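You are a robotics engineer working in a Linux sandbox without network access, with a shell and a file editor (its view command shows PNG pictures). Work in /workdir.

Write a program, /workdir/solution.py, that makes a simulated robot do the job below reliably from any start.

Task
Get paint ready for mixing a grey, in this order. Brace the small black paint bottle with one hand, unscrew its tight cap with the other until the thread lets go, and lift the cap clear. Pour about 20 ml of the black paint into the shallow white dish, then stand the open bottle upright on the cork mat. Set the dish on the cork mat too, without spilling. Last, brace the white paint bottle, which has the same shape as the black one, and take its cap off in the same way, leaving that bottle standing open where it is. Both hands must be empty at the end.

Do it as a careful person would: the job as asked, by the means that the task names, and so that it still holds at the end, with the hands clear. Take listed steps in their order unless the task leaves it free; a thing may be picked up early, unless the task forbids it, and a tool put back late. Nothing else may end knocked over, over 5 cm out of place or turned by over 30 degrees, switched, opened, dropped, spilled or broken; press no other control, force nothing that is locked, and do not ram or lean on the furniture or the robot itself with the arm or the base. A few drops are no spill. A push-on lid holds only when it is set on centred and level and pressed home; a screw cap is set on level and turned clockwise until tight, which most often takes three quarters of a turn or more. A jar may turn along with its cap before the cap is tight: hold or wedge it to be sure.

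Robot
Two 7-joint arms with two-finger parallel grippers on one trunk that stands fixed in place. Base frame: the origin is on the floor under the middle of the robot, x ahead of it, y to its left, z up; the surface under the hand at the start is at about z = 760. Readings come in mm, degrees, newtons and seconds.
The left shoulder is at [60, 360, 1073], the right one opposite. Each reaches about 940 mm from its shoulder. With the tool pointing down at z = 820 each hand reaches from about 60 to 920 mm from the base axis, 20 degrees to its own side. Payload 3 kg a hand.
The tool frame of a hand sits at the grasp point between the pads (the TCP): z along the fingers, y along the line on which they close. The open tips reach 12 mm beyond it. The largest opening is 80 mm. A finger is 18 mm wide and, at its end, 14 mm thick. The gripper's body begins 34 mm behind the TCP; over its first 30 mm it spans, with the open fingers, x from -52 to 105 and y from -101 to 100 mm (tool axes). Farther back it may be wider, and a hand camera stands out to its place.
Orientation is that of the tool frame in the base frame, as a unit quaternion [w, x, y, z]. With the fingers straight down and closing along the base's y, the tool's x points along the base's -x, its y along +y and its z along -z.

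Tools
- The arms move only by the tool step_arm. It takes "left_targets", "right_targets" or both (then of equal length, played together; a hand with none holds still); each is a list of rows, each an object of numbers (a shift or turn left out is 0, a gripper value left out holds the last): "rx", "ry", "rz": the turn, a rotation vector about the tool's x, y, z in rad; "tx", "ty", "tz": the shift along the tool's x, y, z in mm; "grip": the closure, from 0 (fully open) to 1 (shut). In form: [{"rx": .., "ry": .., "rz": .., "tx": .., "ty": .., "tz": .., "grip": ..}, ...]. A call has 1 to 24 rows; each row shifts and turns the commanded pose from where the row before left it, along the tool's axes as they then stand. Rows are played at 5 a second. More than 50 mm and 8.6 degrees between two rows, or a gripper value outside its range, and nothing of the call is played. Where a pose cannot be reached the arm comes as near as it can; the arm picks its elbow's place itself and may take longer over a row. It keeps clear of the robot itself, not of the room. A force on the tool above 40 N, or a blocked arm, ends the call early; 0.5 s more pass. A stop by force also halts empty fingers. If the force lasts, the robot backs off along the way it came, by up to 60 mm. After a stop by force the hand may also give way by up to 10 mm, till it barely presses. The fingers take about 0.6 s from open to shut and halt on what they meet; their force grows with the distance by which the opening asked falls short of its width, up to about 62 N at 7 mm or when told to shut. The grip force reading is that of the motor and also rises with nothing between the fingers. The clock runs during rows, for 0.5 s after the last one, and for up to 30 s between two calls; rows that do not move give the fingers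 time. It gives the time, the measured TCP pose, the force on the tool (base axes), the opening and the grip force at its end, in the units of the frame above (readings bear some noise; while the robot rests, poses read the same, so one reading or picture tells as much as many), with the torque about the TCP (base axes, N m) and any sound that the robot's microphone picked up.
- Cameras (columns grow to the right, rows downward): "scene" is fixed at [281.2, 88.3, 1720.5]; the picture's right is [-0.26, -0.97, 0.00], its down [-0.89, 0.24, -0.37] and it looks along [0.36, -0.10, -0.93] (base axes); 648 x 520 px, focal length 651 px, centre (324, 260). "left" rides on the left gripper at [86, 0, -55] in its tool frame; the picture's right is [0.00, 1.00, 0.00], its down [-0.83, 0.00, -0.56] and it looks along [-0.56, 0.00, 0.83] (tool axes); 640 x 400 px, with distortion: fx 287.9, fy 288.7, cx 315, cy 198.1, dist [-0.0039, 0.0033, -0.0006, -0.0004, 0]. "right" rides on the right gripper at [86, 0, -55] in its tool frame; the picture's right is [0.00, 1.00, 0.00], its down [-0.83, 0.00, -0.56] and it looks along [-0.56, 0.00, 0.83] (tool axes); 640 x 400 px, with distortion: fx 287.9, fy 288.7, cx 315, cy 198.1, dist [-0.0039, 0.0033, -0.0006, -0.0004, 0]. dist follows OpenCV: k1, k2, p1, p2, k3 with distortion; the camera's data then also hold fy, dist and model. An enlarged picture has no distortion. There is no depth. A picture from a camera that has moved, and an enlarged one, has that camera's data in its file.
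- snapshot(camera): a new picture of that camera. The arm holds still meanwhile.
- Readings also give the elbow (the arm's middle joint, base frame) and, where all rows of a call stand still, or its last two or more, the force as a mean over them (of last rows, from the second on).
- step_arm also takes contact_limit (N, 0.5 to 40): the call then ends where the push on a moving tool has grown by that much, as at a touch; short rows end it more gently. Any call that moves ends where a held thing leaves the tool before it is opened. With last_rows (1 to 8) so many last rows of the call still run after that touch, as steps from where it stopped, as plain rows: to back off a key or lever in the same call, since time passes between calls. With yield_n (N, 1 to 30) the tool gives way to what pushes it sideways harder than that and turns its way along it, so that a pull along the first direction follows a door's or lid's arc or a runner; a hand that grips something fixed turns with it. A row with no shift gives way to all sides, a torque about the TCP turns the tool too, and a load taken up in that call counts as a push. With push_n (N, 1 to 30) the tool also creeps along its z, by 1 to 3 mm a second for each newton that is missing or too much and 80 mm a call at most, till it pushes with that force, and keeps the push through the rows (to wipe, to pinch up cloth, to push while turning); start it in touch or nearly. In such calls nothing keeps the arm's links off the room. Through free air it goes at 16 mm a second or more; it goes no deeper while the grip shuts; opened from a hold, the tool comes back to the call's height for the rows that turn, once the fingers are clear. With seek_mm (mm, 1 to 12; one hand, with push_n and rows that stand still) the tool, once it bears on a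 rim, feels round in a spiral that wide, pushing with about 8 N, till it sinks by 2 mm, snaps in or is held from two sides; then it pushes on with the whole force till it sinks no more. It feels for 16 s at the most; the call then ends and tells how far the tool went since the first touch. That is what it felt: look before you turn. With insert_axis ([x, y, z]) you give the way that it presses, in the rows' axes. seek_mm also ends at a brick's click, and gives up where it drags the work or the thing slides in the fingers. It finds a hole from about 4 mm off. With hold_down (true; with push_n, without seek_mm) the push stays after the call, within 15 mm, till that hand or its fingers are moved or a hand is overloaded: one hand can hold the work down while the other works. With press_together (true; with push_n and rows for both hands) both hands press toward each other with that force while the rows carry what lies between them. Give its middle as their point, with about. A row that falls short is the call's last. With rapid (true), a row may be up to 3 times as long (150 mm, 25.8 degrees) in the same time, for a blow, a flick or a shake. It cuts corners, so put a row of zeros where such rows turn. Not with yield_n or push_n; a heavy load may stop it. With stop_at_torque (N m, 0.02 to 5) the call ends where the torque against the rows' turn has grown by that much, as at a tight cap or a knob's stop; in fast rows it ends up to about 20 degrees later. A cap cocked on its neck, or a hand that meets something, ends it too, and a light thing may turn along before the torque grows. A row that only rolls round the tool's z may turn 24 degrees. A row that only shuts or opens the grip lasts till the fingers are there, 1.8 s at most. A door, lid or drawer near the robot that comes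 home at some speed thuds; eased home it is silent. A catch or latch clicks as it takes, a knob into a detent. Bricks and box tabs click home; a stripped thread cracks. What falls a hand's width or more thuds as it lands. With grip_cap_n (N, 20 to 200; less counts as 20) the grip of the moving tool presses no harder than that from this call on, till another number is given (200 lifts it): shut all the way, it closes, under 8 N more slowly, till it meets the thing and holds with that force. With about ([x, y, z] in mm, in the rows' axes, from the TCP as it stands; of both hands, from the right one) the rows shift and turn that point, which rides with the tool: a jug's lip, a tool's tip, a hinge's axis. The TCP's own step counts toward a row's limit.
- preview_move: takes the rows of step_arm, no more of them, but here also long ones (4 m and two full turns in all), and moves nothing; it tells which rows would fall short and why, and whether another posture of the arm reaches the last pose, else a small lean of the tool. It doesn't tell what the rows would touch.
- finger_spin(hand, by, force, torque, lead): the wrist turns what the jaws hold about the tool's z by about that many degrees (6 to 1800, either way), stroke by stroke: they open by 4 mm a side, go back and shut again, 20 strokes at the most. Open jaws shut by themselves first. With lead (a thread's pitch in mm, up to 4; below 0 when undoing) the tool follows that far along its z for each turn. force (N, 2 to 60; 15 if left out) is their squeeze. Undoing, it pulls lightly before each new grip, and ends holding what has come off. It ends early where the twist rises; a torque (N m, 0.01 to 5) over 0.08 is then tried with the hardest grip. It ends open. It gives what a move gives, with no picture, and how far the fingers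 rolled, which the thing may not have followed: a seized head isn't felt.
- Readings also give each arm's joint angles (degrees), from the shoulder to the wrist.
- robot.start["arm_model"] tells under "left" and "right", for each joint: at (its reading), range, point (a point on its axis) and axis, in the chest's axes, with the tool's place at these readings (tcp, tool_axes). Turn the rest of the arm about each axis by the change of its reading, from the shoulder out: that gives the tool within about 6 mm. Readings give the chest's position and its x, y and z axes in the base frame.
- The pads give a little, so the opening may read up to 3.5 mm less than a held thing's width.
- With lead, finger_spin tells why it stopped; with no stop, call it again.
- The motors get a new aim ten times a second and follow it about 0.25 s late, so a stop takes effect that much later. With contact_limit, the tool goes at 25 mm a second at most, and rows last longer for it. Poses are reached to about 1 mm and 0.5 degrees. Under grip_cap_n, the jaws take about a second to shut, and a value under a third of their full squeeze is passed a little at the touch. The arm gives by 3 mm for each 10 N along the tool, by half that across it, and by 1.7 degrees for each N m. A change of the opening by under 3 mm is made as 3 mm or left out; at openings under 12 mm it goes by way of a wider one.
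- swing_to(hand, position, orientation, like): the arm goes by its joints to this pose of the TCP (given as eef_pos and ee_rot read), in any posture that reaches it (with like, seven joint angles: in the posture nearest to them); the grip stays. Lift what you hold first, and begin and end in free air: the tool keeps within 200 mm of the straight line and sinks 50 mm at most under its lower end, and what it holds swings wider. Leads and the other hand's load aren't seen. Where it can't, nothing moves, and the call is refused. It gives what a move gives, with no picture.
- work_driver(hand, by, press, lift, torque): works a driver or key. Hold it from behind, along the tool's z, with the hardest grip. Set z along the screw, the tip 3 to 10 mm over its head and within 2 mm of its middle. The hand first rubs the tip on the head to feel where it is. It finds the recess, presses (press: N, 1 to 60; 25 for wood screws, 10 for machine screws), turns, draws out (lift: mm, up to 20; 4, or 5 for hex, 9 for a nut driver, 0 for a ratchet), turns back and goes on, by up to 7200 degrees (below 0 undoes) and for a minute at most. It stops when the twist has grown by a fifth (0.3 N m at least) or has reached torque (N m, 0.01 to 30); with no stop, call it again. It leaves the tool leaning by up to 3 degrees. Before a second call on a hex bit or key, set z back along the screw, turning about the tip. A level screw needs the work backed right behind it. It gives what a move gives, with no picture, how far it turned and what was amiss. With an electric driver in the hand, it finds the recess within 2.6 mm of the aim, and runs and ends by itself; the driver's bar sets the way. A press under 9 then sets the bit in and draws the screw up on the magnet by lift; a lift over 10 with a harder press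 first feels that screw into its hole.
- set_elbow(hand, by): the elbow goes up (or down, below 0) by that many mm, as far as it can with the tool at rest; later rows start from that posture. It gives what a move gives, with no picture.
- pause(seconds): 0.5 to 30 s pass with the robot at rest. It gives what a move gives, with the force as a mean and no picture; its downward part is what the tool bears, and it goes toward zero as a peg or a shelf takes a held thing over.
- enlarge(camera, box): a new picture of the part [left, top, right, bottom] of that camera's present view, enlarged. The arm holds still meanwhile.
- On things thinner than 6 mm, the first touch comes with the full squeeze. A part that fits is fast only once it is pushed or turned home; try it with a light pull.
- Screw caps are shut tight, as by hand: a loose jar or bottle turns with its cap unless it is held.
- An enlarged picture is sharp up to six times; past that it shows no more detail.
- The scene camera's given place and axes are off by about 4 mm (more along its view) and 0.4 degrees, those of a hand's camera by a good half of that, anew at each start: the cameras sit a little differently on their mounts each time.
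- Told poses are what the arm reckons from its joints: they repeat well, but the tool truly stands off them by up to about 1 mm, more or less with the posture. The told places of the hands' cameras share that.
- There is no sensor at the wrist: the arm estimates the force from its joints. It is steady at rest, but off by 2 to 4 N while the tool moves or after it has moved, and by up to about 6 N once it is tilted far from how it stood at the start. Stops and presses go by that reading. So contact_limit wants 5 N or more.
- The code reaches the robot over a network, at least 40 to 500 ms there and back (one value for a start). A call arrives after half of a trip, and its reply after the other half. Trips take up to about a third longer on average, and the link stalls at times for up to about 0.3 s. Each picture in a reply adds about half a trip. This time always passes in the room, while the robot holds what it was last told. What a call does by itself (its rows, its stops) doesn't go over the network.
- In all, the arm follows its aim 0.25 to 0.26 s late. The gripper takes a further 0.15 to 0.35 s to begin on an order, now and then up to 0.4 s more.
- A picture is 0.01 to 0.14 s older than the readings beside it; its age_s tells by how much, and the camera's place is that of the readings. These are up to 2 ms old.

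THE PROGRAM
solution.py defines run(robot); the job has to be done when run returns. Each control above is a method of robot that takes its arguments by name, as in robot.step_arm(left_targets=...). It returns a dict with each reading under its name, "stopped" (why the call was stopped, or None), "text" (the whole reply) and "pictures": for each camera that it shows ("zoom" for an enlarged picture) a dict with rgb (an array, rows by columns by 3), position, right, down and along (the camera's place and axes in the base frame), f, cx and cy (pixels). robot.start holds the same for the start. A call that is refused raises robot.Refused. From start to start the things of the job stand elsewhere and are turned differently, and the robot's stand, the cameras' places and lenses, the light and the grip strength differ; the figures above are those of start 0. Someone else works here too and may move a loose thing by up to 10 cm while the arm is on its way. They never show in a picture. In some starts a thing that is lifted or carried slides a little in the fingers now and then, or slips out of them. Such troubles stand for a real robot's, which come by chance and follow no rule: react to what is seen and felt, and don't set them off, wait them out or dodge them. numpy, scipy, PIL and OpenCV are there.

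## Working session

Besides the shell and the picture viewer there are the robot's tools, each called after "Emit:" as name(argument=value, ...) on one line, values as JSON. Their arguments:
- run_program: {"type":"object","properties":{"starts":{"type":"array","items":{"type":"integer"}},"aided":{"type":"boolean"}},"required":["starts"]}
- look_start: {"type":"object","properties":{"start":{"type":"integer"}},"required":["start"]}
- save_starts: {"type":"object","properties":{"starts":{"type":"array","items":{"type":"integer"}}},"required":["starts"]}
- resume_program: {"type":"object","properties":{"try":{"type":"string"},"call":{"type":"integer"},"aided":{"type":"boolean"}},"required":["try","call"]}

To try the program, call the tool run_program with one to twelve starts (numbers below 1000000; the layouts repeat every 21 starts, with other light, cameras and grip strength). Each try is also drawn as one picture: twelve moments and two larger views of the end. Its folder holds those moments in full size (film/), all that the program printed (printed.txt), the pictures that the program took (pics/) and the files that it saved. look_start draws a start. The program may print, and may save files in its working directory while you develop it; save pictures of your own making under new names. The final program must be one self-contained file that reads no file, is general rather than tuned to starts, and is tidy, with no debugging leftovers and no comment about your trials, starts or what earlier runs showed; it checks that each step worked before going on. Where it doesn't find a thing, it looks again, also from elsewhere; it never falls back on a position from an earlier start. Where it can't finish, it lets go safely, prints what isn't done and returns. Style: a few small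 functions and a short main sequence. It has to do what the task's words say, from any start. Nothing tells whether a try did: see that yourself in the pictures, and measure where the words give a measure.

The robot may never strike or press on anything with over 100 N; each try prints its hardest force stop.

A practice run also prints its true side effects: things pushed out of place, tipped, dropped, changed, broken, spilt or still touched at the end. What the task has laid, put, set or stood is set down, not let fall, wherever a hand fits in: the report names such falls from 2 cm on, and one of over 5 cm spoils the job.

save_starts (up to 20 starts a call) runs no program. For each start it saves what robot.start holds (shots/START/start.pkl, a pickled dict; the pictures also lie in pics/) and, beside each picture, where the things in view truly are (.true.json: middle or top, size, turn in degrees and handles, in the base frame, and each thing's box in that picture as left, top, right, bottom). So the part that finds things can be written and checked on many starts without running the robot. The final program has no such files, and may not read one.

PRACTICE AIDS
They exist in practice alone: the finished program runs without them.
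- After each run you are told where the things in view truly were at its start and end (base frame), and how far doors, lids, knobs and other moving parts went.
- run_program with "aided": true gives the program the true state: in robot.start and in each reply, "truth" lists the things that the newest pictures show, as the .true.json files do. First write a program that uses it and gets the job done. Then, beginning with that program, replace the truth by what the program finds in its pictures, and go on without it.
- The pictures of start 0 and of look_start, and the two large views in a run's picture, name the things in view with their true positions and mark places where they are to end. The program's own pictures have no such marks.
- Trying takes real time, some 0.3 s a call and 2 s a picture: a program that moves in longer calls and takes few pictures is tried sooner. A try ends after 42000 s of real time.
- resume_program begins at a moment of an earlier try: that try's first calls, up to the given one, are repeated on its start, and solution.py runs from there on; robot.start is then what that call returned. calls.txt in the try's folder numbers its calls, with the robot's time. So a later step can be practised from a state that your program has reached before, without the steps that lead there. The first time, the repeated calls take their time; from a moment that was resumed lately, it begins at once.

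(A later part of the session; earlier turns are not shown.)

Emit:
run_program(starts=[9,14,19])

```text
start 9: the program ran to its end; ended at 545 s after 265 calls; force stops 0; side effects: paint black tipped; paint black was dropped, not set down; picture: runs/016_start9/film.png
truly, at the start (base frame, mm): black paint bottle middle [504.0, 248.0, 808.0], turned -84.0 degrees; paint dish middle [506.0, -113.0, 773.0], turned 21.0 degrees; cork piercing mat top [795.0, -135.0, 768.0], turned 90.0 degrees; white paint bottle middle [720.0, -289.0, 808.0], turned 39.0 degrees; lid middle [504.0, 248.0, 852.0], turned -84.0 degrees; lid middle [720.0, -289.0, 852.0], turned 39.0 degrees; cork piercing mat middle [795.0, -135.0, 764.0], turned 90.0 degrees; lid middle [921.0, -237.0, 818.0], turned -120.0 degrees; black lacing cord middle [760.0, 195.0, 761.0]; punch lever middle [793.0, 30.0, 826.0], turned to -0.0 degrees (shut 0.0, open 24.0); medium jar middle [921.0, -237.0, 790.0], turned -120.0 degrees; mask cut-out middle [795.0, 295.0, 761.0], turned -180.0 degrees; blank tag middle [835.0, -450.0, 761.0], turned 90.0 degrees; awl middle [818.0, 158.0, 767.0], turned -93.0 degrees; shallow paint pot middle [957.0, -269.0, 768.0], turned 90.0 degrees; lever punch middle [802.0, 30.0, 782.0], turned 90.0 degrees
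truly, at the end (base frame, mm): black paint bottle middle [426.0, 43.0, 18.0], turned -30.0 degrees; paint dish middle [506.0, -113.0, 773.0], turned 21.0 degrees; cork piercing mat top [795.0, -135.0, 768.0], turned 90.0 degrees; white paint bottle middle [720.0, -289.0, 808.0], turned 39.0 degrees; marker pen cap middle [542.0, 638.0, 877.0], turned 90.0 degrees; marker pen cap middle [527.0, 652.0, 877.0], turned 90.0 degrees; marker pen middle [542.0, 638.0, 827.0], turned 90.0 degrees; marker pen middle [527.0, 652.0, 827.0], turned 90.0 degrees; lid middle [720.0, -289.0, 852.0], turned 39.0 degrees; pen pot middle [550.0, 660.0, 809.0], turned 90.0 degrees; lid middle [579.0, 196.0, 768.0], turned -174.0 degrees; ball of twine middle [680.0, 650.0, 795.0], turned 90.0 degrees
truly, parts that move: punch lever turns from 0 (shut) to 24 (open) degrees: -0 at the start, -0 to -0 on the way, -0 at the end; binder clip handle turns from 0 (shut) to 32 (open) degrees: -0 at the start, -0 to -0 on the way, -0 at the end; punch pin slides from 0 (shut) to 6 (open) mm: -0 at the start, -0 to -0 on the way, -0 at the end; water spray trigger turns from 0 (shut) to 20 (open) degrees: -0 at the start, -0 to -0 on the way, -0 at the end
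Planning anew: the cap slipped out
Planning anew: the black bottle slipped out
Planning anew: the black bottle was not found
Planning anew: the black bottle was not found
Planning anew: the black bottle was not found
Planning anew: there is no way to carry the black bottle
Planning anew: there is no way to carry the black bottle
Planning anew: there is no way to carry the black bottle
Planning anew: there is no way to carry the black bottle
Planning anew: there is no way to carry the black bottle
Planning anew: there is no way to carry the black bottle
Planning anew: there is no way to carry the black bottle
Planning anew: there is no way to carry the black bottle
Planning anew: there is no way to carry the black bottle
Planning anew: there is no way to carry the black bottle
Planning anew: there is no way to carry the black bottle
Planning anew: there is no way to carry the black bottle
Planning anew: there is no way to carry the black bottle
Planning anew: there is no way to carry the black bottle
Planning anew: there is no way to carry the black bottle
Not done: stand the black bottle on the mat; set the dish on the mat; uncap the white bottle; leave the white bottle standing
calls 265 time 544.8

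start 14: the program ran to its end; ended at 534 s after 340 calls; force stops 0; side effects: none; picture: runs/016_start14/film.png
truly, at the start (base frame, mm): black paint bottle middle [548.0, 344.0, 808.0], turned -147.0 degrees; paint dish middle [636.0, 85.0, 773.0], turned -50.0 degrees; cork piercing mat top [795.0, -35.0, 768.0], turned 90.0 degrees; white paint bottle middle [560.0, -221.0, 808.0], turned 146.0 degrees; lid middle [560.0, -221.0, 852.0], turned 146.0 degrees; lid middle [548.0, 344.0, 852.0], turned -147.0 degrees; cork piercing mat middle [795.0, -35.0, 764.0], turned 90.0 degrees; lid middle [921.0, -137.0, 818.0], turned -120.0 degrees; blank tag middle [835.0, -350.0, 761.0], turned 90.0 degrees; medium jar middle [921.0, -137.0, 790.0], turned -120.0 degrees; punch lever middle [793.0, 130.0, 826.0], turned to -0.0 degrees (shut 0.0, open 24.0); binder clip handle middle [858.0, -437.0, 775.0], turned to -0.0 degrees (shut 0.0, open 32.0); shallow paint pot middle [957.0, -169.0, 768.0], turned 90.0 degrees; binder clip middle [860.0, -440.0, 768.0], turned 120.0 degrees; sponge middle [800.0, -500.0, 776.0]; black lacing cord middle [760.0, 295.0, 761.0]
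truly, at the end (base frame, mm): black paint bottle middle [772.0, -99.0, 816.0], turned 146.0 degrees; paint dish middle [791.0, -21.0, 781.0], turned -67.0 degrees; cork piercing mat top [795.0, -35.0, 768.0], turned 90.0 degrees; white paint bottle middle [560.0, -220.0, 808.0], turned 145.0 degrees; lid middle [637.0, 421.0, 768.0], turned -1.0 degrees; marker pen cap middle [542.0, 738.0, 877.0], turned 90.0 degrees; marker pen cap middle [527.0, 752.0, 877.0], turned 90.0 degrees; water spray trigger middle [800.0, -589.0, 940.0], turned to -0.0 degrees (shut 0.0, open 20.0); lid middle [647.0, -285.0, 768.0], turned 101.0 degrees; masking tape middle [690.0, -560.0, 773.0], turned 90.0 degrees; marker pen middle [542.0, 738.0, 827.0], turned 90.0 degrees; marker pen middle [527.0, 752.0, 827.0], turned 90.0 degrees
truly, parts that move: punch lever turns from 0 (shut) to 24 (open) degrees: -0 at the start, -0 to -0 on the way, -0 at the end; binder clip handle turns from 0 (shut) to 32 (open) degrees: -0 at the start, -0 to -0 on the way, -0 at the end; water spray trigger turns from 0 (shut) to 20 (open) degrees: -0 at the start, -0 to -0 on the way, -0 at the end; punch pin slides from 0 (shut) to 6 (open) mm: -0 at the start, -0 to -0 on the way, -0 at the end
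Planning anew: the cap slipped out
Planning anew: the dish moved
Planning anew: the dish slipped out
calls 340 time 532.7

start 19: the program ran to its end; ended at 622 s after 361 calls; force stops 0; side effects: none; picture: runs/016_start19/film.png
truly, at the start (base frame, mm): black paint bottle middle [469.0, 222.0, 808.0], turned 62.0 degrees; paint dish middle [483.0, -6.0, 773.0], turned 63.0 degrees; cork piercing mat top [695.0, -85.0, 768.0], turned 90.0 degrees; white paint bottle middle [514.0, -121.0, 808.0], turned -38.0 degrees; lid middle [514.0, -121.0, 852.0], turned -38.0 degrees; lid middle [469.0, 222.0, 852.0], turned 62.0 degrees; lid middle [821.0, -186.0, 818.0], turned -120.0 degrees; medium jar middle [821.0, -186.0, 790.0], turned -120.0 degrees; cork piercing mat middle [695.0, -85.0, 764.0], turned 90.0 degrees; blank tag middle [735.0, -400.0, 761.0], turned 90.0 degrees; punch lever middle [693.0, 80.0, 826.0], turned to -0.0 degrees (shut 0.0, open 24.0); shallow paint pot middle [857.0, -219.0, 768.0], turned 90.0 degrees; black lacing cord middle [660.0, 246.0, 761.0]; brick stencil middle [863.0, -158.0, 760.0], its own corners [[916.0, -210.0, 760.0], [937.0, -160.0, 760.0], [810.0, -106.0, 760.0], [789.0, -156.0, 760.0]], 100% lying open; awl middle [717.0, 208.0, 767.0], turned -93.0 degrees; small glue bottle middle [888.0, -241.0, 768.0], turned 159.0 degrees
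truly, at the end (base frame, mm): black paint bottle middle [710.0, -151.0, 816.0], turned 19.0 degrees; paint dish middle [693.0, -75.0, 781.0], turned 72.0 degrees; cork piercing mat top [695.0, -85.0, 768.0], turned 90.0 degrees; white paint bottle middle [514.0, -120.0, 808.0], turned -39.0 degrees; marker pen cap middle [442.0, 688.0, 877.0], turned 90.0 degrees; water spray trigger middle [700.0, -639.0, 940.0], turned to -0.0 degrees (shut 0.0, open 20.0); marker pen cap middle [427.0, 702.0, 877.0], turned 90.0 degrees; lid middle [502.0, 307.0, 768.0], turned 135.0 degrees; lid middle [567.0, -340.0, 768.0], turned -84.0 degrees; marker pen middle [442.0, 688.0, 827.0], turned 90.0 degrees; masking tape middle [590.0, -610.0, 773.0], turned 90.0 degrees; marker pen middle [427.0, 702.0, 827.0], turned 90.0 degrees; pen pot middle [450.0, 710.0, 809.0], turned 90.0 degrees; sponge middle [700.0, -550.0, 776.0]; mask cut-out middle [695.0, 345.0, 761.0], turned -180.0 degrees; water spray middle [700.0, -670.0, 873.0], turned -90.0 degrees
truly, parts that move: punch lever turns from 0 (shut) to 24 (open) degrees: -0 at the start, -0 to -0 on the way, -0 at the end; binder clip handle turns from 0 (shut) to 32 (open) degrees: -0 at the start, -0 to -0 on the way, -0 at the end; punch pin slides from 0 (shut) to 6 (open) mm: -0 at the start, -0 to -0 on the way, -0 at the end; water spray trigger turns from 0 (shut) to 20 (open) degrees: -0 at the start, -0 to -0 on the way, -0 at the end
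Planning anew: the cap slipped out
Planning anew: the dish slipped out
calls 361 time 620.6
```

```bash
cd /workdir; grep -n -B3 -A9 "FAULT ('black bottle', True" runs/016_start9/log.txt | cut -c1-250; grep -E "survey" runs/016_start9/log.txt | cut -c1-150;  grep -A12 "FAULT ('cap" runs/016_start14/log.txt | cut -c1-120 | head -7; grep -E "step_arm . 3  1.0" runs/016_start14/log.txt | sed -E 's/.*(gap [0-9.]+).*/\1/' | tr '\n' ' '; cd dev; python rep.py 016
```

```text
163-[189 381s] plan black bottle to_mat (23, 'right pitch 8 cost 1048 [[440.0, -53.0, 778.0, -42.0], [440.0, -53.0, 778.0, -42.0], [497.0, -17.0, 778.0, -44.0], [774.0, -200.0, 778.0, -44.0], [774.0, -200.0, 768.0, -44.0]]') cpu 0.4
164-[189 381s] take black bottle   cpu 0.0
165-[190 386s]    step_arm r 2   [454.9, -44.2, 832.5] F [-0.6, -0.4, 1.5] gap 31.4 q [28.0, 47.0, 36.0, 118.0, -90.0, 109.0, -19.0]  
166:[190 386s] FAULT ('black bottle', True, 0)
167-[191 387s]    step_arm r 3  0.5075000000000001 [454.9, -43.9, 832.3] F [0.1, -0.2, 1.8] gap 39.2 q [28.0, 47.0, 36.0, 118.0, -90.0, 109.0, -19.0]  ['heard: thud']
168-[192 389s]    step_arm r 3  1.0 [454.9, -43.9, 832.3] F [0.1, 0.1, 1.8] gap 0.0 q [28.0, 47.0, 36.0, 118.0, -90.0, 109.0, -19.0]  
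169-[193 394s]    step_arm r 16   [708.5, -157.4, 833.1] F [1.0, 0.1, 1.1] gap 0.0 q [14.0, 52.0, 22.0, 100.0, -109.0, 88.0, -34.0]  
170-[194 396s]    step_arm r 3  0.0 [708.6, -157.8, 833.2] F [0.8, 0.0, 1.3] gap 79.9 q [14.0, 52.0, 22.0, 100.0, -110.0, 88.0, -34.0]  
171-[194 396s] let_go   cpu 0.0
172-[194 396s] RECOVER Lost the black bottle slipped out
173-[195 399s]    step_arm r 9   [665.3, -115.8, 952.5] F [1.8, -0.1, -0.7] gap 79.9 q [15.0, 36.0, 27.0, 109.0, -101.0, 91.0, -40.0]  
174-[196 401s]    swing_to r 0   [547.4, -400.9, 1011.9] F [1.6, -2.8, 1.4] gap 79.9 q [6.0, 12.0, 6.0, 116.0, -41.0, 91.0, -33.0]  
175-[197 404s]    swing_to r 0   [470.9, -433.1, 1115.5] F [-0.3, -0.7, 0.3] gap 79.9 q [-3.0, -11.0, -16.0, 123.0, 20.0, 91.0, -26.0]  
[17 29s] survey {'bl': [503.2, 247.8, 760.0], 'wh': [717.4, -288.8, 760.0], 'di': [504.6, -112.8, 760.0], 'co': [793.2, -135.8, 760.0]} cpu 3.6
[78 159s] survey {'bl': [504.0, 248.6, 760.0], 'wh': [717.6, -288.8, 760.0], 'di': [504.6, -112.6, 760.0], 'co': [793.1, -135.5, 760.0]} cpu 3.8
[263 534s] survey {'bl': [897.6, 331.8, 760.0], 'wh': [717.5, -289.0, 760.0], 'di': [504.5, -112.6, 760.0], 'co': [793.2, -135.4, 760.0]} cpu 3.9
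[53 91s] FAULT ('cap', False, 1)
[54 93s]    step_arm l 3  0.6174999999999999 [548.6, 343.2, 888.3] F [0.1, 0.7, -1.5] gap 30.5 q [7.0, 15.0, -13.0, 127.
[55 94s]    step_arm l 3  1.0 [548.6, 343.2, 888.3] F [0.1, 0.8, -1.4] gap 0.0 q [7.0, 15.0, -13.0, 127.0, 34.0, 60.0, 3
[56 97s]    step_arm l 8   [632.9, 374.3, 898.4] F [-1.7, -0.2, 0.5] gap 0.0 q [4.0, 34.0, -10.0, 95.0, 13.0, 82.0, 9.0]
[57 98s]    step_arm l 3  0.525 [632.8, 374.3, 898.1] F [-1.6, 0.2, 0.5] gap 37.9 q [4.0, 34.0, -10.0, 95.0, 13.0, 82.0,
[57 98s] let_go   cpu 0.0
[57 98s] RECOVER Lost the cap slipped out
gap 33.1 gap 22.6 gap 22.6 gap 22.6 gap 22.6 gap 0.0 gap 33.1 gap 23.3 gap 22.6 gap 22.6 gap 22.6 gap 33.8 gap 33.6 gap 33.6 gap 33.6 gap 4.1 gap 0.0 gap 2.9 gap 33.6 gap 22.6 gap 22.6 gap 22.6 gap 22.6 9 8.3@90 15.8@95/0.43 23.0@96/0.59 | low 813 776 807 | stand 1 F 9.4  ['Lost the cap slipped out', 'Lost the black bottle slipped out', 'Lost the black bottle was not found', 'Lost the black bottle was not found', 'Lost the black bottle was not found', 'Stuck there is no way to carry the black bottle', 'Stuck there is no way to carry the black bottle', 'Stuck there is no way to carry the black bottle', 'Stuck there is no way to carry the black bottle', 'Stuck there is no way to carry the black bottle', 'Stuck there is no way to carry the black bottle', 'Stuck there is no way to carry the black bottle', 'Stuck there is no way to carry the black bottle', 'Stuck there is no way to carry the black bottle', 'Stuck there is no way to carry the black bottle', 'Stuck there is no way to carry the black bottle', 'Stuck there is no way to carry the black bottle', 'Stuck there is no way to carry the black bottle', 'Stuck there is no way to carry the black bottle']
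14 11.4@95/0.45 16.5@98/0.62 22.1@100/0.84 | low 812 775 831 831 821 794 775 | stand 2 F 5.1  ['Lost the cap slipped out', 'Retry the dish moved', 'Lost the dish slipped out']
19 8.1@90 15.8@95/0.5 19.2@97/0.72 | low 813 775 831 831 822 830 794 775 | stand 2 F 5.5  ['Lost the cap slipped out', 'Lost the dish slipped out']
```

```bash
cd /workdir; ls; cat mk.sh; wc -l src/*.py; cat src/a_head.py src/b_arm.py
```

```text
dev
mk.sh
pics
runs
shots
solution.py
src
start0
tab.py
tab2.py
cd /workdir; cat src/*.py > solution.py; [ "$1" = final ] || cat dev/debug.py >> solution.py; python -c "import ast;ast.parse(open('solution.py').read())" && wc -l solution.py
  100 src/a_head.py
   96 src/b_arm.py
  149 src/c_see.py
  163 src/d_things.py
   98 src/e_rig.py
  282 src/f_plan.py
   93 src/g_look.py
  211 src/h_act.py
   44 src/i_pour.py
   56 src/j_main.py
 1292 total
"""Get paint ready for mixing a grey: uncap, pour, set on the mat, uncap the second bottle.

Lengths are in mm and angles in degrees. A pose is a 4 x 4 matrix in the base frame.
"""
from collections import namedtuple
from copy import deepcopy
from itertools import product

import cv2
import numpy as np
from scipy import ndimage
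from scipy.spatial.transform import Rotation

TABLE = 760.0
X, Y, Z = np.eye(3)
HANDS = ("right", "left")
OTHER = {"right": "left", "left": "right"}
ROUNDS = 22  # steps and attempts at them, all told
RANDOM = np.random.default_rng(0)


class Retry(Exception):
    """A step was broken off and is to be planned anew."""


class Stuck(Retry):
    """Like Retry, but the hands have to let go first."""


class Lost(Stuck):
    """Like Stuck, and the things have to be searched for again."""


# ---------------------------------------------------------------- geometry

def norm(v):
    return np.linalg.norm(v, axis=-1)


def unit(v):
    return v / norm(v)[..., None]


def turn(axis, degrees):
    """Rotation matrices about axis 0, 1 or 2."""
    c, s = np.cos(np.radians(degrees)), np.sin(np.radians(degrees))
    i, j = (axis + 1) % 3, (axis + 2) % 3
    rot = np.zeros(np.shape(c) + (3, 3))
    rot[..., axis, axis] = 1
    rot[..., i, i], rot[..., j, j], rot[..., j, i], rot[..., i, j] = c, c, s, -s
    return rot


def pose(place=(0, 0, 0), rot=np.eye(3)):
    """One pose, or a stack of them."""
    out = np.zeros(np.broadcast_shapes(np.shape(place)[:-1], np.shape(rot)[:-2]) + (4, 4))
    out[..., :3, :3], out[..., :3, 3], out[..., 3, 3] = rot, place, 1
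    return out


def spot(frame):
    return frame[..., :3, 3]


def axes(frame):
    return frame[..., :3, :3]


def shifted(frame, by):
    return pose(by) @ frame


def apply(frame, points):
    return np.asarray(points) @ np.swapaxes(axes(frame), -1, -2) + spot(frame)[..., None, :]


def heading(degrees):
    return turn(2, degrees)[..., 0]


def bearing(v):
    return np.degrees(np.arctan2(v[..., 1], v[..., 0]))


def pointing(azimuth, pitch):
    """Tool axes with the fingers `pitch` under the level, closing level, camera on top."""
    return turn(2, azimuth) @ turn(1, 90 + pitch) @ turn(2, 180)


def offset(a, b):
    """The shift in the base frame and the rotation vector in a's frame that lead from a to b."""
    return spot(b) - spot(a), Rotation.from_matrix(np.swapaxes(axes(a), -1, -2) @ axes(b)).as_rotvec()


def line(a, b, step, degrees):
    """Poses along the straight line from a to b, without a."""
    shift, twist = offset(a, b)
    count = int(max(norm(shift).max() / step, np.degrees(norm(twist).max()) / degrees) - 1e-6) + 1
    return [pose(spot(a) + part * shift, axes(a) @ Rotation.from_rotvec(part * twist).as_matrix())
            for part in np.arange(1, count + 1) / count]
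# ---------------------------------------------------------------- the arms' kinematics and shape

SIDE = {"right": 1, "left": -1}
SHOULDER = {"right": np.array([60, -360, 1073.0]), "left": np.array([60, 360, 1073.0])}
LINKS = np.array([[0, 0, 0]] * 3 + [[82.5, 0, 316], [-82.5, 0, 384], [0, 0, 0], [-88, 0, 207]])
JOINT_LOW = np.array([-164, -99, -164, 28, -164, -33, -209])
JOINT_HIGH = np.array([164, 99, 164, 160, 164, 179, 119])
LENS = pose([86, 0, -55], turn(1, -34.05) @ turn(2, 90))


def beads(first, last, radius, count):
    """A row of spheres (x, y, z, radius)."""
    return np.c_[np.linspace(first, last, count), np.full(count, radius)]


SHAPE = [
    beads([0, 0, -270], [0, 0, -90], 85, 3),
    beads([0, -65, 0], [0, 65, 0], 75, 2),
    beads([0, 0, 110], [0, 0, 230], 75, 2),
    beads([0, -55, 0], [0, 55, 0], 75, 2),
    np.r_[beads([0, 0, -290], [0, 0, -210], 72, 2), beads([0, 60, -150], [0, 85, -70], 58, 3),
          beads([0, 0, 0], [0, 75, 0], 68, 3)],
    beads([-88, 0, -42], [-88, 0, 70], 52, 4),
    np.r_[beads([0, -60, -128], [0, -60, -128], 32, 1), beads([0, -82, -54], [0, 82, -54], 24, 7),
          beads([0, -82, -83], [0, 82, -83], 24, 7), beads([-34, -8, -63], [-34, 8, -63], 20, 2),
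          beads([92, 0, -65], [92, 0, -65], 22, 1), beads([58, 0, -81], [58, 0, -81], 12, 1)],
]
LINK_OF = np.concatenate([[i] * len(part) for i, part in enumerate(SHAPE)])
RADII = np.concatenate(SHAPE)[:, 3]


def fingers(gap):
    """Spheres round the fingers, in the tool frame."""
    tip, root = gap / 2 + 7, gap / 2 + 14
    return np.r_[beads([0, -tip, 2], [0, tip, 2], 12, 2), beads([0, -root, -20], [0, root, -20], 15, 2)]


def chain(hand, q):
    """The frame of every link for postures q; the last is the tool's."""
    q, frame, links = np.asarray(q, float), pose(SHOULDER[hand]), []
    for i in range(7):
        frame = frame @ pose(LINKS[i], turn(1, q[..., i]) if i % 2 else turn(2, SIDE[hand] * q[..., i]))
        links.append(frame)
    return links


def spheres(hand, q, extra):
    """Centres and radii of the spheres that cover an arm and of `extra` ones that ride on its tool."""
    links = chain(hand, q)
    centres = [apply(link, part[:, :3] * [1, SIDE[hand], 1]) for link, part in zip(links, SHAPE)]
    return np.concatenate(centres + [apply(links[-1], extra[:, :3])], -2), np.r_[RADII, extra[:, 3]]


def slack(q):
    """How far postures are from a joint limit."""
    return np.minimum(q - JOINT_LOW, JOINT_HIGH - q).min(-1)


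def postures(hand, tool):
    """Sampled postures that put the tool at a pose."""
    s, q7 = SIDE[hand], np.arange(-203.0, 115, 3)
    wrist = axes(tool) @ turn(2, -s * q7)
    reach = np.einsum("nji,nj->ni", wrist, spot(tool) - wrist @ LINKS[6] - SHOULDER[hand])
    upper, fore = norm(LINKS[3]), norm(LINKS[4])
    kink = np.arctan2(LINKS[3, 0], LINKS[3, 2]) - np.arctan2(LINKS[4, 0], LINKS[4, 2])
    found = []
    with np.errstate(invalid="ignore"):
        q4 = np.degrees(kink + np.arccos((norm(reach) ** 2 - upper ** 2 - fore ** 2) / (2 * upper * fore)))
        span = LINKS[3] @ turn(1, q4) + LINKS[4]
        bend = np.arccos(span[:, 2] / np.hypot(reach[:, 0], reach[:, 2]))
        for sign in (1, -1):
            q6 = (np.degrees(sign * bend - np.arctan2(reach[:, 0], reach[:, 2])) + 107) % 360 - 107
            seen = np.einsum("nij,nj->ni", turn(1, q6), reach)
            q5 = (bearing(span) - bearing(seen) + 180) % 360 - 180
            arm = wrist @ turn(1, -q6) @ turn(2, -q5) @ turn(1, -q4)
            for flip in (1, -1):
                q1 = bearing(flip * arm[:, :, 2])
                q2 = flip * np.degrees(np.arccos(arm[:, 2, 2]))
                q3 = bearing(flip * arm[:, 2] * [-1, 1, 1])
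                found.append(np.c_[s * q1, q2, s * q3, q4, s * q5, q6, q7])
        q = np.concatenate(found)
        return q[(slack(q) > 10) & (np.abs(q[:, [0, 2]]).max(1) < 125)]


def follow(hand, q, tools):
    """Postures after short straight moves to poses, as the arm makes them; NaN where it cannot."""
    start = q
    for _ in range(3):
        links = np.stack(chain(hand, q), 1)
        shafts = np.where(np.arange(7)[:, None] % 2, links[..., :3, 1], SIDE[hand] * links[..., :3, 2])
        tool = links[:, -1]
        rates = np.concatenate([np.cross(shafts, spot(tool)[:, None] - spot(links)) / 500, shafts], -1)
        error = np.c_[(spot(tools) - spot(tool)) / 500, np.cross(axes(tool), axes(tools), axis=-2).sum(-1) / 2]
        gram = np.swapaxes(rates, 1, 2) @ rates + 1e-5 * np.eye(6)
        q = q + np.degrees(rates @ np.linalg.solve(gram, error[..., None]))[..., 0]
    return np.where(((norm(error) < 0.004) & (np.abs(q - start).max(1) < 15))[:, None], q, np.nan)
```

```bash
cd /workdir; cat src/c_see.py src/d_things.py
```

```text
# ---------------------------------------------------------------- pictures

def grid(*ranges):
    return np.stack(np.meshgrid(*ranges, indexing="ij"), -1)


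def ring(radius, height, count=48):
    return radius * heading(np.arange(count) * 360 / count) + height * Z


def lathe(*profile):
    """Points on circles (radius, height) round the z axis."""
    return np.concatenate([ring(radius, height) for radius, height in profile])


def box(xs, ys, zs):
    return grid(xs, ys, zs).reshape(-1, 3).astype(float)


def mean(values, axis, least=1):
    """Mean of what is not NaN; NaN where fewer than `least` values are there."""
    count = np.isfinite(values).sum(axis)
    return np.where(count >= least, np.nansum(values, axis) / np.maximum(count, 1), np.nan)


class View:
    """A picture with its camera. Whatever the spheres in `cover` hide reads as NaN."""

    def __init__(self, picture, error=np.zeros(3), cover=np.zeros((0, 4))):
        self.axes = np.array([picture[key] for key in ("right", "down", "along")], float)
        self.place = picture["position"] + error @ self.axes
        self.focal = np.array([picture["f"], picture.get("fy", picture["f"])])
        self.centre = np.array([picture["cx"], picture["cy"]]) - 0.5
        self.rgb = picture["rgb"].astype(np.float32)
        if picture.get("dist") is not None:
            lens = np.r_[np.c_[np.diag(self.focal), self.centre], [Z]]
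            self.rgb = cv2.undistort(self.rgb, lens, np.array(picture["dist"], float))
        red, green, blue = np.moveaxis(np.log(cv2.GaussianBlur(self.rgb, (0, 0), 0.8) + 6), -1, 0)
        self.tone = np.dstack([red - blue, green - blue - 0.55 * (red - blue), green])
        hidden = self.covered(cover)
        self.rgb[hidden] = self.tone[hidden] = np.nan
        self.wood = self.cork = None

    def bench_tone(self):
        """The usual tone of the bench in front of the robot."""
        return np.nanmedian(self.tones(box(range(460, 660, 10), range(-400, 400, 10), TABLE)), 0)

    def sort(self, bench):
        """Mark the pixels that show bare wood and those that show cork."""
        red, yellow, _ = np.moveaxis(self.tone - bench, -1, 0)
        warm = np.where(np.isnan(red), np.nan, np.abs(red) < 0.36).astype(np.float32)
        self.wood = warm * (np.abs(yellow) < 0.05)
        self.cork = warm * (np.abs(yellow - 0.1) < 0.055)

    def covered(self, cover):
        rows, columns = self.rgb.shape[:2]
        pixels = grid(np.arange(2, rows, 4), np.arange(2, columns, 4))[..., ::-1]
        rays = unit(np.dstack([(pixels - self.centre) / self.focal, np.ones(pixels.shape[:2])])) @ self.axes
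        centres, radii = cover[:, :3] - self.place, cover[:, 3] + 5
        outside = norm(centres) > radii + 5
        hit = (rays @ centres[outside].T > np.sqrt(norm(centres[outside]) ** 2 - radii[outside] ** 2)).any(-1)
        hidden = cv2.resize(hit.astype(np.uint8), (columns, rows), interpolation=cv2.INTER_NEAREST) > 0
        hidden[:3] = hidden[-3:] = hidden[:, :3] = hidden[:, -3:] = True
        return hidden

    def project(self, points):
        local = (points - self.place) @ self.axes.T
        return self.centre + self.focal * local[..., :2] / np.maximum(local[..., 2:], 1e-3)

    def read(self, image, pixels):
        flat = np.clip(pixels, -9, 9999).astype(np.float32).reshape(-1, 2)
        padded = np.resize(flat, (len(flat) // 1024 + 1, 1024, 2))
        values = cv2.remap(image, padded, None, cv2.INTER_LINEAR, borderValue=(np.nan,) * 3)
        return values.reshape((-1,) + image.shape[2:])[:len(flat)].reshape(pixels.shape[:-1] + image.shape[2:])

    def tones(self, points):
        """Redness, yellowness and brightness where the points appear."""
        return self.read(self.tone, self.project(points))

    def outline(self, part, count=60):
        """Points round the silhouette of a convex part, and their normals in the picture."""
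        pixels = self.project(part)
        hull = cv2.convexHull(pixels.astype(np.float32), returnPoints=False)[:, 0]
        hull = np.r_[hull, hull[0]]
        sides = np.diff(pixels[hull], axis=0)
        length = np.r_[0, np.cumsum(norm(sides))]
        at = (np.arange(count) + 0.5) * length[-1] / count
        along = unit(sides[np.searchsorted(length, at) - 1])
        return np.stack([np.interp(at, length, c) for c in part[hull].T], 1), along[:, ::-1] * [1, -1]

    def contrast(self, part):
        """How much the picture changes across the silhouette of a convex part."""
        points, normals = self.outline(part)
        outer, inner = (self.read(self.tone, self.project(points) + side * normals) for side in (2, -2))
        return np.nansum(np.sqrt(norm(outer - inner)))


def any_edge(slope):
    return np.sqrt(norm(slope - 0.7 * slope.mean(-1, keepdims=True)))


def dark_inside(slope):
    return np.sqrt(np.maximum(slope.mean(-1), 0))


def fit(views, parts, moves, reach, strength=any_edge):
    """The amounts of `moves` (points -> their shift per mm) that lay the parts' outlines on edges."""
    across, edges, rates = np.arange(-30, 30.1, 0.5), [], []
    for view, part in product(views, parts):
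        if ((part - view.place) @ view.axes[2]).min() > 20:
            points, normals = view.outline(part)
            pixels = view.project(points)
            profile = view.read(view.rgb, pixels[:, None] + across[:, None] * normals[:, None])
            edge = strength(np.gradient(profile, axis=1))
            edges.append(np.nan_to_num(edge - mean(edge, 1)[:, None]))
            rates.append(np.stack([((view.project(points + move(points)) - pixels) * normals).sum(1)
                                   for move in moves]))
    if not edges:
        raise Retry("what was to be measured is out of view")
    edges, rates, best = np.concatenate(edges), np.concatenate(rates, 1), np.zeros(len(moves))
    rows = np.arange(len(edges))
    for span, count in ((reach, 17), (reach / 8, 7), (reach / 32, 7)):
        tried = best + grid(*[np.linspace(-span, span, count)] * len(moves)).reshape(-1, len(moves))
        low, part = np.divmod(np.clip(2 * tried @ rates + 60, 0, 119.9), 1)
        low = low.astype(int)
        score = (edges[rows, low] * (1 - part) + edges[rows, low + 1] * part).sum(1)
        best = tried[(score - 1e-3 * norm(tried)).argmax()]
    return best


def slides(directions):
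    return [lambda points, way=way: way for way in directions]


PADS = [box((-8.5, 10), (side * 39.5, side * 49), (-5.1, 8.9)) for side in (1, -1)]


def mount_error(pictures):
    """How far a hand's camera sits from its told place, judged by its own open finger pads."""
    views = []
    for picture in pictures:
        views.append(View(picture))
        views[-1].place, views[-1].axes = spot(LENS), axes(LENS).T
    shift = np.zeros(3)
    for reach in (8, 2):
        shift += fit(views, [pad + shift for pad in PADS], slides(np.eye(3)), reach, dark_inside)
    return -shift @ axes(LENS)


# ---------------------------------------------------------------- the things of the job

class Thing:
    """Something that stands on the bench; `frame` sits under its middle.

    `parts` are convex point sets for its outline, `inner` and `outer` pairs of points across that
    outline (x away from the camera), `bulk` spheres that cover it and `grips` tool poses in its frame.
    """
    yaws, step, sure = (0,), 5, 0.78

    def __init__(self, name, shade=1):
        self.name, self.shade, self.frame = name, shade, None
        self.home, self.turned = None, 0.0

    @property
    def place(self):
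        return spot(self.frame)

    def likeness(self, view, frames):
        """From 0 to 1: paler than the wood all round, and lighter or darker on top."""
        frames = pose(spot(frames), turn(2, bearing(spot(frames) - view.place)))
        contrast = view.tones(apply(frames, self.inner)) - view.tones(apply(frames, self.outer))
        paler, shaded = -contrast[..., 0] / 0.25, self.shade * contrast[..., 2] / 0.25
        outline = mean(np.clip(np.maximum(paler, shaded / 2), 0, 1), 1, least=0.6 * len(self.inner))
        return outline * np.clip(mean(shaded[:, self.top], 1), 0, 1)

    def search(self, views, middle, spans, yaws=(0,)):
        """The best frame on a grid round a frame, and its likeness in each view."""
        places = spot(middle) + box(*[np.arange(-span, span + 1, self.step) for span in spans], 0)
        frames = pose(places[:, None], axes(middle) @ turn(2, yaws)).reshape(-1, 4, 4)
        seen = np.array([self.likeness(view, frames) for view in views])
        best = agreement(seen).argmax()
        return frames[best], seen[:, best]

    def settle(self, views, frame, reaches=(8, 2)):
        """The frame near this one at which the outline lies on the pictures' edges."""
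        for reach in reaches:
            moves = slides([X, Y]) + [lambda points: np.cross(Z, points - spot(frame)) / 100] * (len(self.yaws) > 1)
            x, y, *twist = fit(views, [apply(frame, part) for part in self.parts], moves, reach)
            frame = shifted(frame, [x, y, 0]) @ pose(rot=turn(2, np.degrees(sum(twist) / 100)))
        return frame

    def has_slid(self, view, frame):
        """Whether the outline of a held thing shows better some way under its frame."""
        shifts = box(range(-2, 5, 2), (-1, 0, 1), range(-30, 5))
        contrast = [sum(view.contrast(apply(frame, part + shift)) for part in self.parts) for shift in shifts]
        return shifts[np.argmax(contrast), 2] < -5

    def approach(self, tools):
        """The poses from which the tool comes in: high over the thing, then next to it."""
        near = tools @ pose([0, 0, -45])
        return [shifted(near, 90 * Z), near]


def agreement(seen):
    return np.nansum(seen, 0) / (np.isfinite(seen).sum(0) + 0.25)


class Bottle(Thing):
    radius, foot, height, opening, width, pace = 17.5, 17.5, 100.0, 80, (29, 38), 20
    body = lathe((17.5, 0), (17.5, 72), (13, 81))
    parts, open_parts = (body, lathe((12, 84), (12, 100))), (body, lathe((9.5, 84), (9.5, 96)))
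    inner = np.r_[box(0, (-11, 11), (15, 35, 55)), box(-4, (-13.5, 13.5), 75), [[-14, 0, 76], [-12, 0, 10]],
                  box(0, (-5, 5), 92), [[4, 0, 94]]]
    outer = np.r_[box(0, (-24, 24), (15, 35, 55)), box(-4, (-24, 24), 75), [[-28, 0, 0], [-28, 0, 0]],
                  box(0, (-22, 22), 92), [[26, 0, 100]]]
    top = [6, 7, 8]
    bulk = beads([0, 0, 12], [0, 0, 82], 18, 5)
    grips = [pose([0, 0, height], pointing(0, pitch)) for height, pitch in ((53, 8), (55, 18), (62, 40))]
    neck, capped, tries, poured_at, poured = (14, 20.5), True, 0, 40.0, False

    def approach(self, tools):
        near = shifted(tools, -60 * heading(bearing(tools[..., :3, 2])))
        return [shifted(near, 120 * Z), near]


class Cap(Thing):
    radius, height, opening, width, pace = 12.0, 16.0, 38, (20.5, 27), 25
    parts, bulk = (), beads([0, 0, 8], [0, 0, 8], 14, 1)
    grips = [pose([0, 0, 14], pointing(0, 60))]


class Dish(Thing):
    radius, foot, height, opening, width, pace = 46.0, 36.0, 25.0, 17, (0.5, 9), 10
    parts = (lathe((36, 0), (45.5, 25)),)
    inner = ring(41, 23, 12)
    outer = ring(53, 12.5, 12) + ring(12.5, 0, 12)[:, :1] * Z
    top = slice(None)
    bulk = np.c_[ring(31, 14, 10), np.full(10, 17)]
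    grips = [pose([-44.6, 0, 25], turn(1, 180 - 27) @ turn(2, flip)) for flip in (90, -90)]
    rim, floor = ring(45.9, 25), lathe(*[(radius, 5.7) for radius in 33 * np.sqrt(np.linspace(0.03, 1, 20))])
    depths = np.arange(0, 15, 0.1)
    wall = np.stack([ring(33.5 + depth / 2, 5.7 + depth, 96) for depth in depths], 1)

    def paint(self, view):
        """The ml of black paint in a close picture: a puddle goes by its area, more by its level on the wall."""
        place = self.place
        for reach in (4, 1):
            place = place + fit([view], [place + self.rim], slides(np.eye(3)), reach)
        wall, floor = (view.read(view.rgb, view.project(place + points)).mean(-1) for points in (self.wall, self.floor))
        wall, floor = wall[np.isfinite(wall).all(1)], floor[np.isfinite(floor)]
        paler = (view.tones(place + ring(50, 25)) - view.tones(place + ring(43, 24)))[:, 0]
        if len(wall) < 12 or not mean(np.clip(paler / 0.2, 0, 1), 0) > 0.6:
            raise Retry("the dish is not under the bottle")
        white = np.median(wall[:, -40:], 1)
        shade = np.median(wall / white[:, None], 0)
        if shade.min() > 0.55:
            return 14 * np.mean(floor < 0.45 * np.median(white))
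        edge = ndimage.gaussian_filter1d(shade, 3, order=1)[:-15].argmax()
        crispness = shade[edge + 6] - shade[max(edge - 6, 0)]  # a crisp edge has crept up the wall, a soft one lags
        depth = self.depths[edge] + np.interp(crispness, (0.53, 0.66), (1.0, -0.45))
        self.note = (self.depths[edge], crispness, np.median(white))
        return np.pi * (33.5 + depth / 4) ** 2 * depth / 1000


class Mat(Thing):
    radius, height, half = 115.0, 8.0, np.array([57.5, 100])
    parts = (box((-57.5, 57.5), (-100, 100), 8),)
    yaws, step, sure = range(-90, 90, 10), 9, 0.6
    border = np.r_[box((-1, 1), (-0.8, -0.4, 0, 0.4, 0.8), 0), box((-0.7, 0, 0.7), (-1, 1), 0)]
    inner, outer = border * [49, 91, 0] + 8 * Z, border * [68, 111, 0]

    def likeness(self, view, frames):
        """From 0 to 1: cork inside the outline and none outside."""
        inner, outer = (view.read(view.cork, view.project(apply(frames, points)))
                        for points in (self.inner, self.outer))
        return np.minimum(mean(inner * (1 - outer), 1, least=8) / 0.8, 1)

    def margin(self, places):
        """How far places lie inside the mat's edge."""
        return (self.half - np.abs((places - self.place) @ axes(self.frame))[..., :2]).min(-1)


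class Bench:
    """Where the bench is bare, and how far any point is from the clutter on it."""
    cell = 10
    cells = [200, -850, TABLE] + cell * grid(range(90), range(171), range(45))

    def __init__(self, views, things):
        floor = self.cells[:, :, 0]
        tones = mean(np.array([view.tones(floor[:40, 55:116]) for view in views]), 0)
        rise = np.median(np.nan_to_num(tones[2:] - tones[:-2]) @ [1, 0, 1], 1)
        self.edge = floor[rise.argmax() + 1, 0, 0]
        self.middle = np.array([max(self.edge + 90, 510), -20, TABLE])
        empty = False
        for view in views:
            bare = cv2.erode(np.nan_to_num(view.wood + view.cork).clip(0, 1), np.ones((3, 3)))
            empty = empty | (view.read(bare, view.project(self.cells[:, :, :30:2])) > 0.9)
        tops = np.where(empty.any(-1), empty.argmax(-1), empty.shape[-1]) * 2.0 * self.cell
        tops[floor[..., 0] < self.edge + 25] = 0
        for thing in things:
            tops[norm(floor - thing.place) < thing.radius + 16] = 0
        tall = ndimage.binary_propagation(ndimage.binary_opening(tops > 30, np.ones((2, 2))), mask=tops > 0)
        self.tops = np.where(tall, np.maximum(tops, 100), 0)
        solid = self.cells[..., 2] - TABLE < self.tops[..., None]
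        self.distance = ndimage.distance_transform_edt(~solid, self.cell) - self.cell / 2
        self.bare = ndimage.distance_transform_edt(~tall & (floor[..., 0] > self.edge), self.cell) - self.cell

    def lookup(self, table, points):
        index = np.moveaxis((points - self.cells[0, 0, 0]) / self.cell, -1, 0)[:table.ndim]
        return ndimage.map_coordinates(table, index, order=1, mode="nearest")
```

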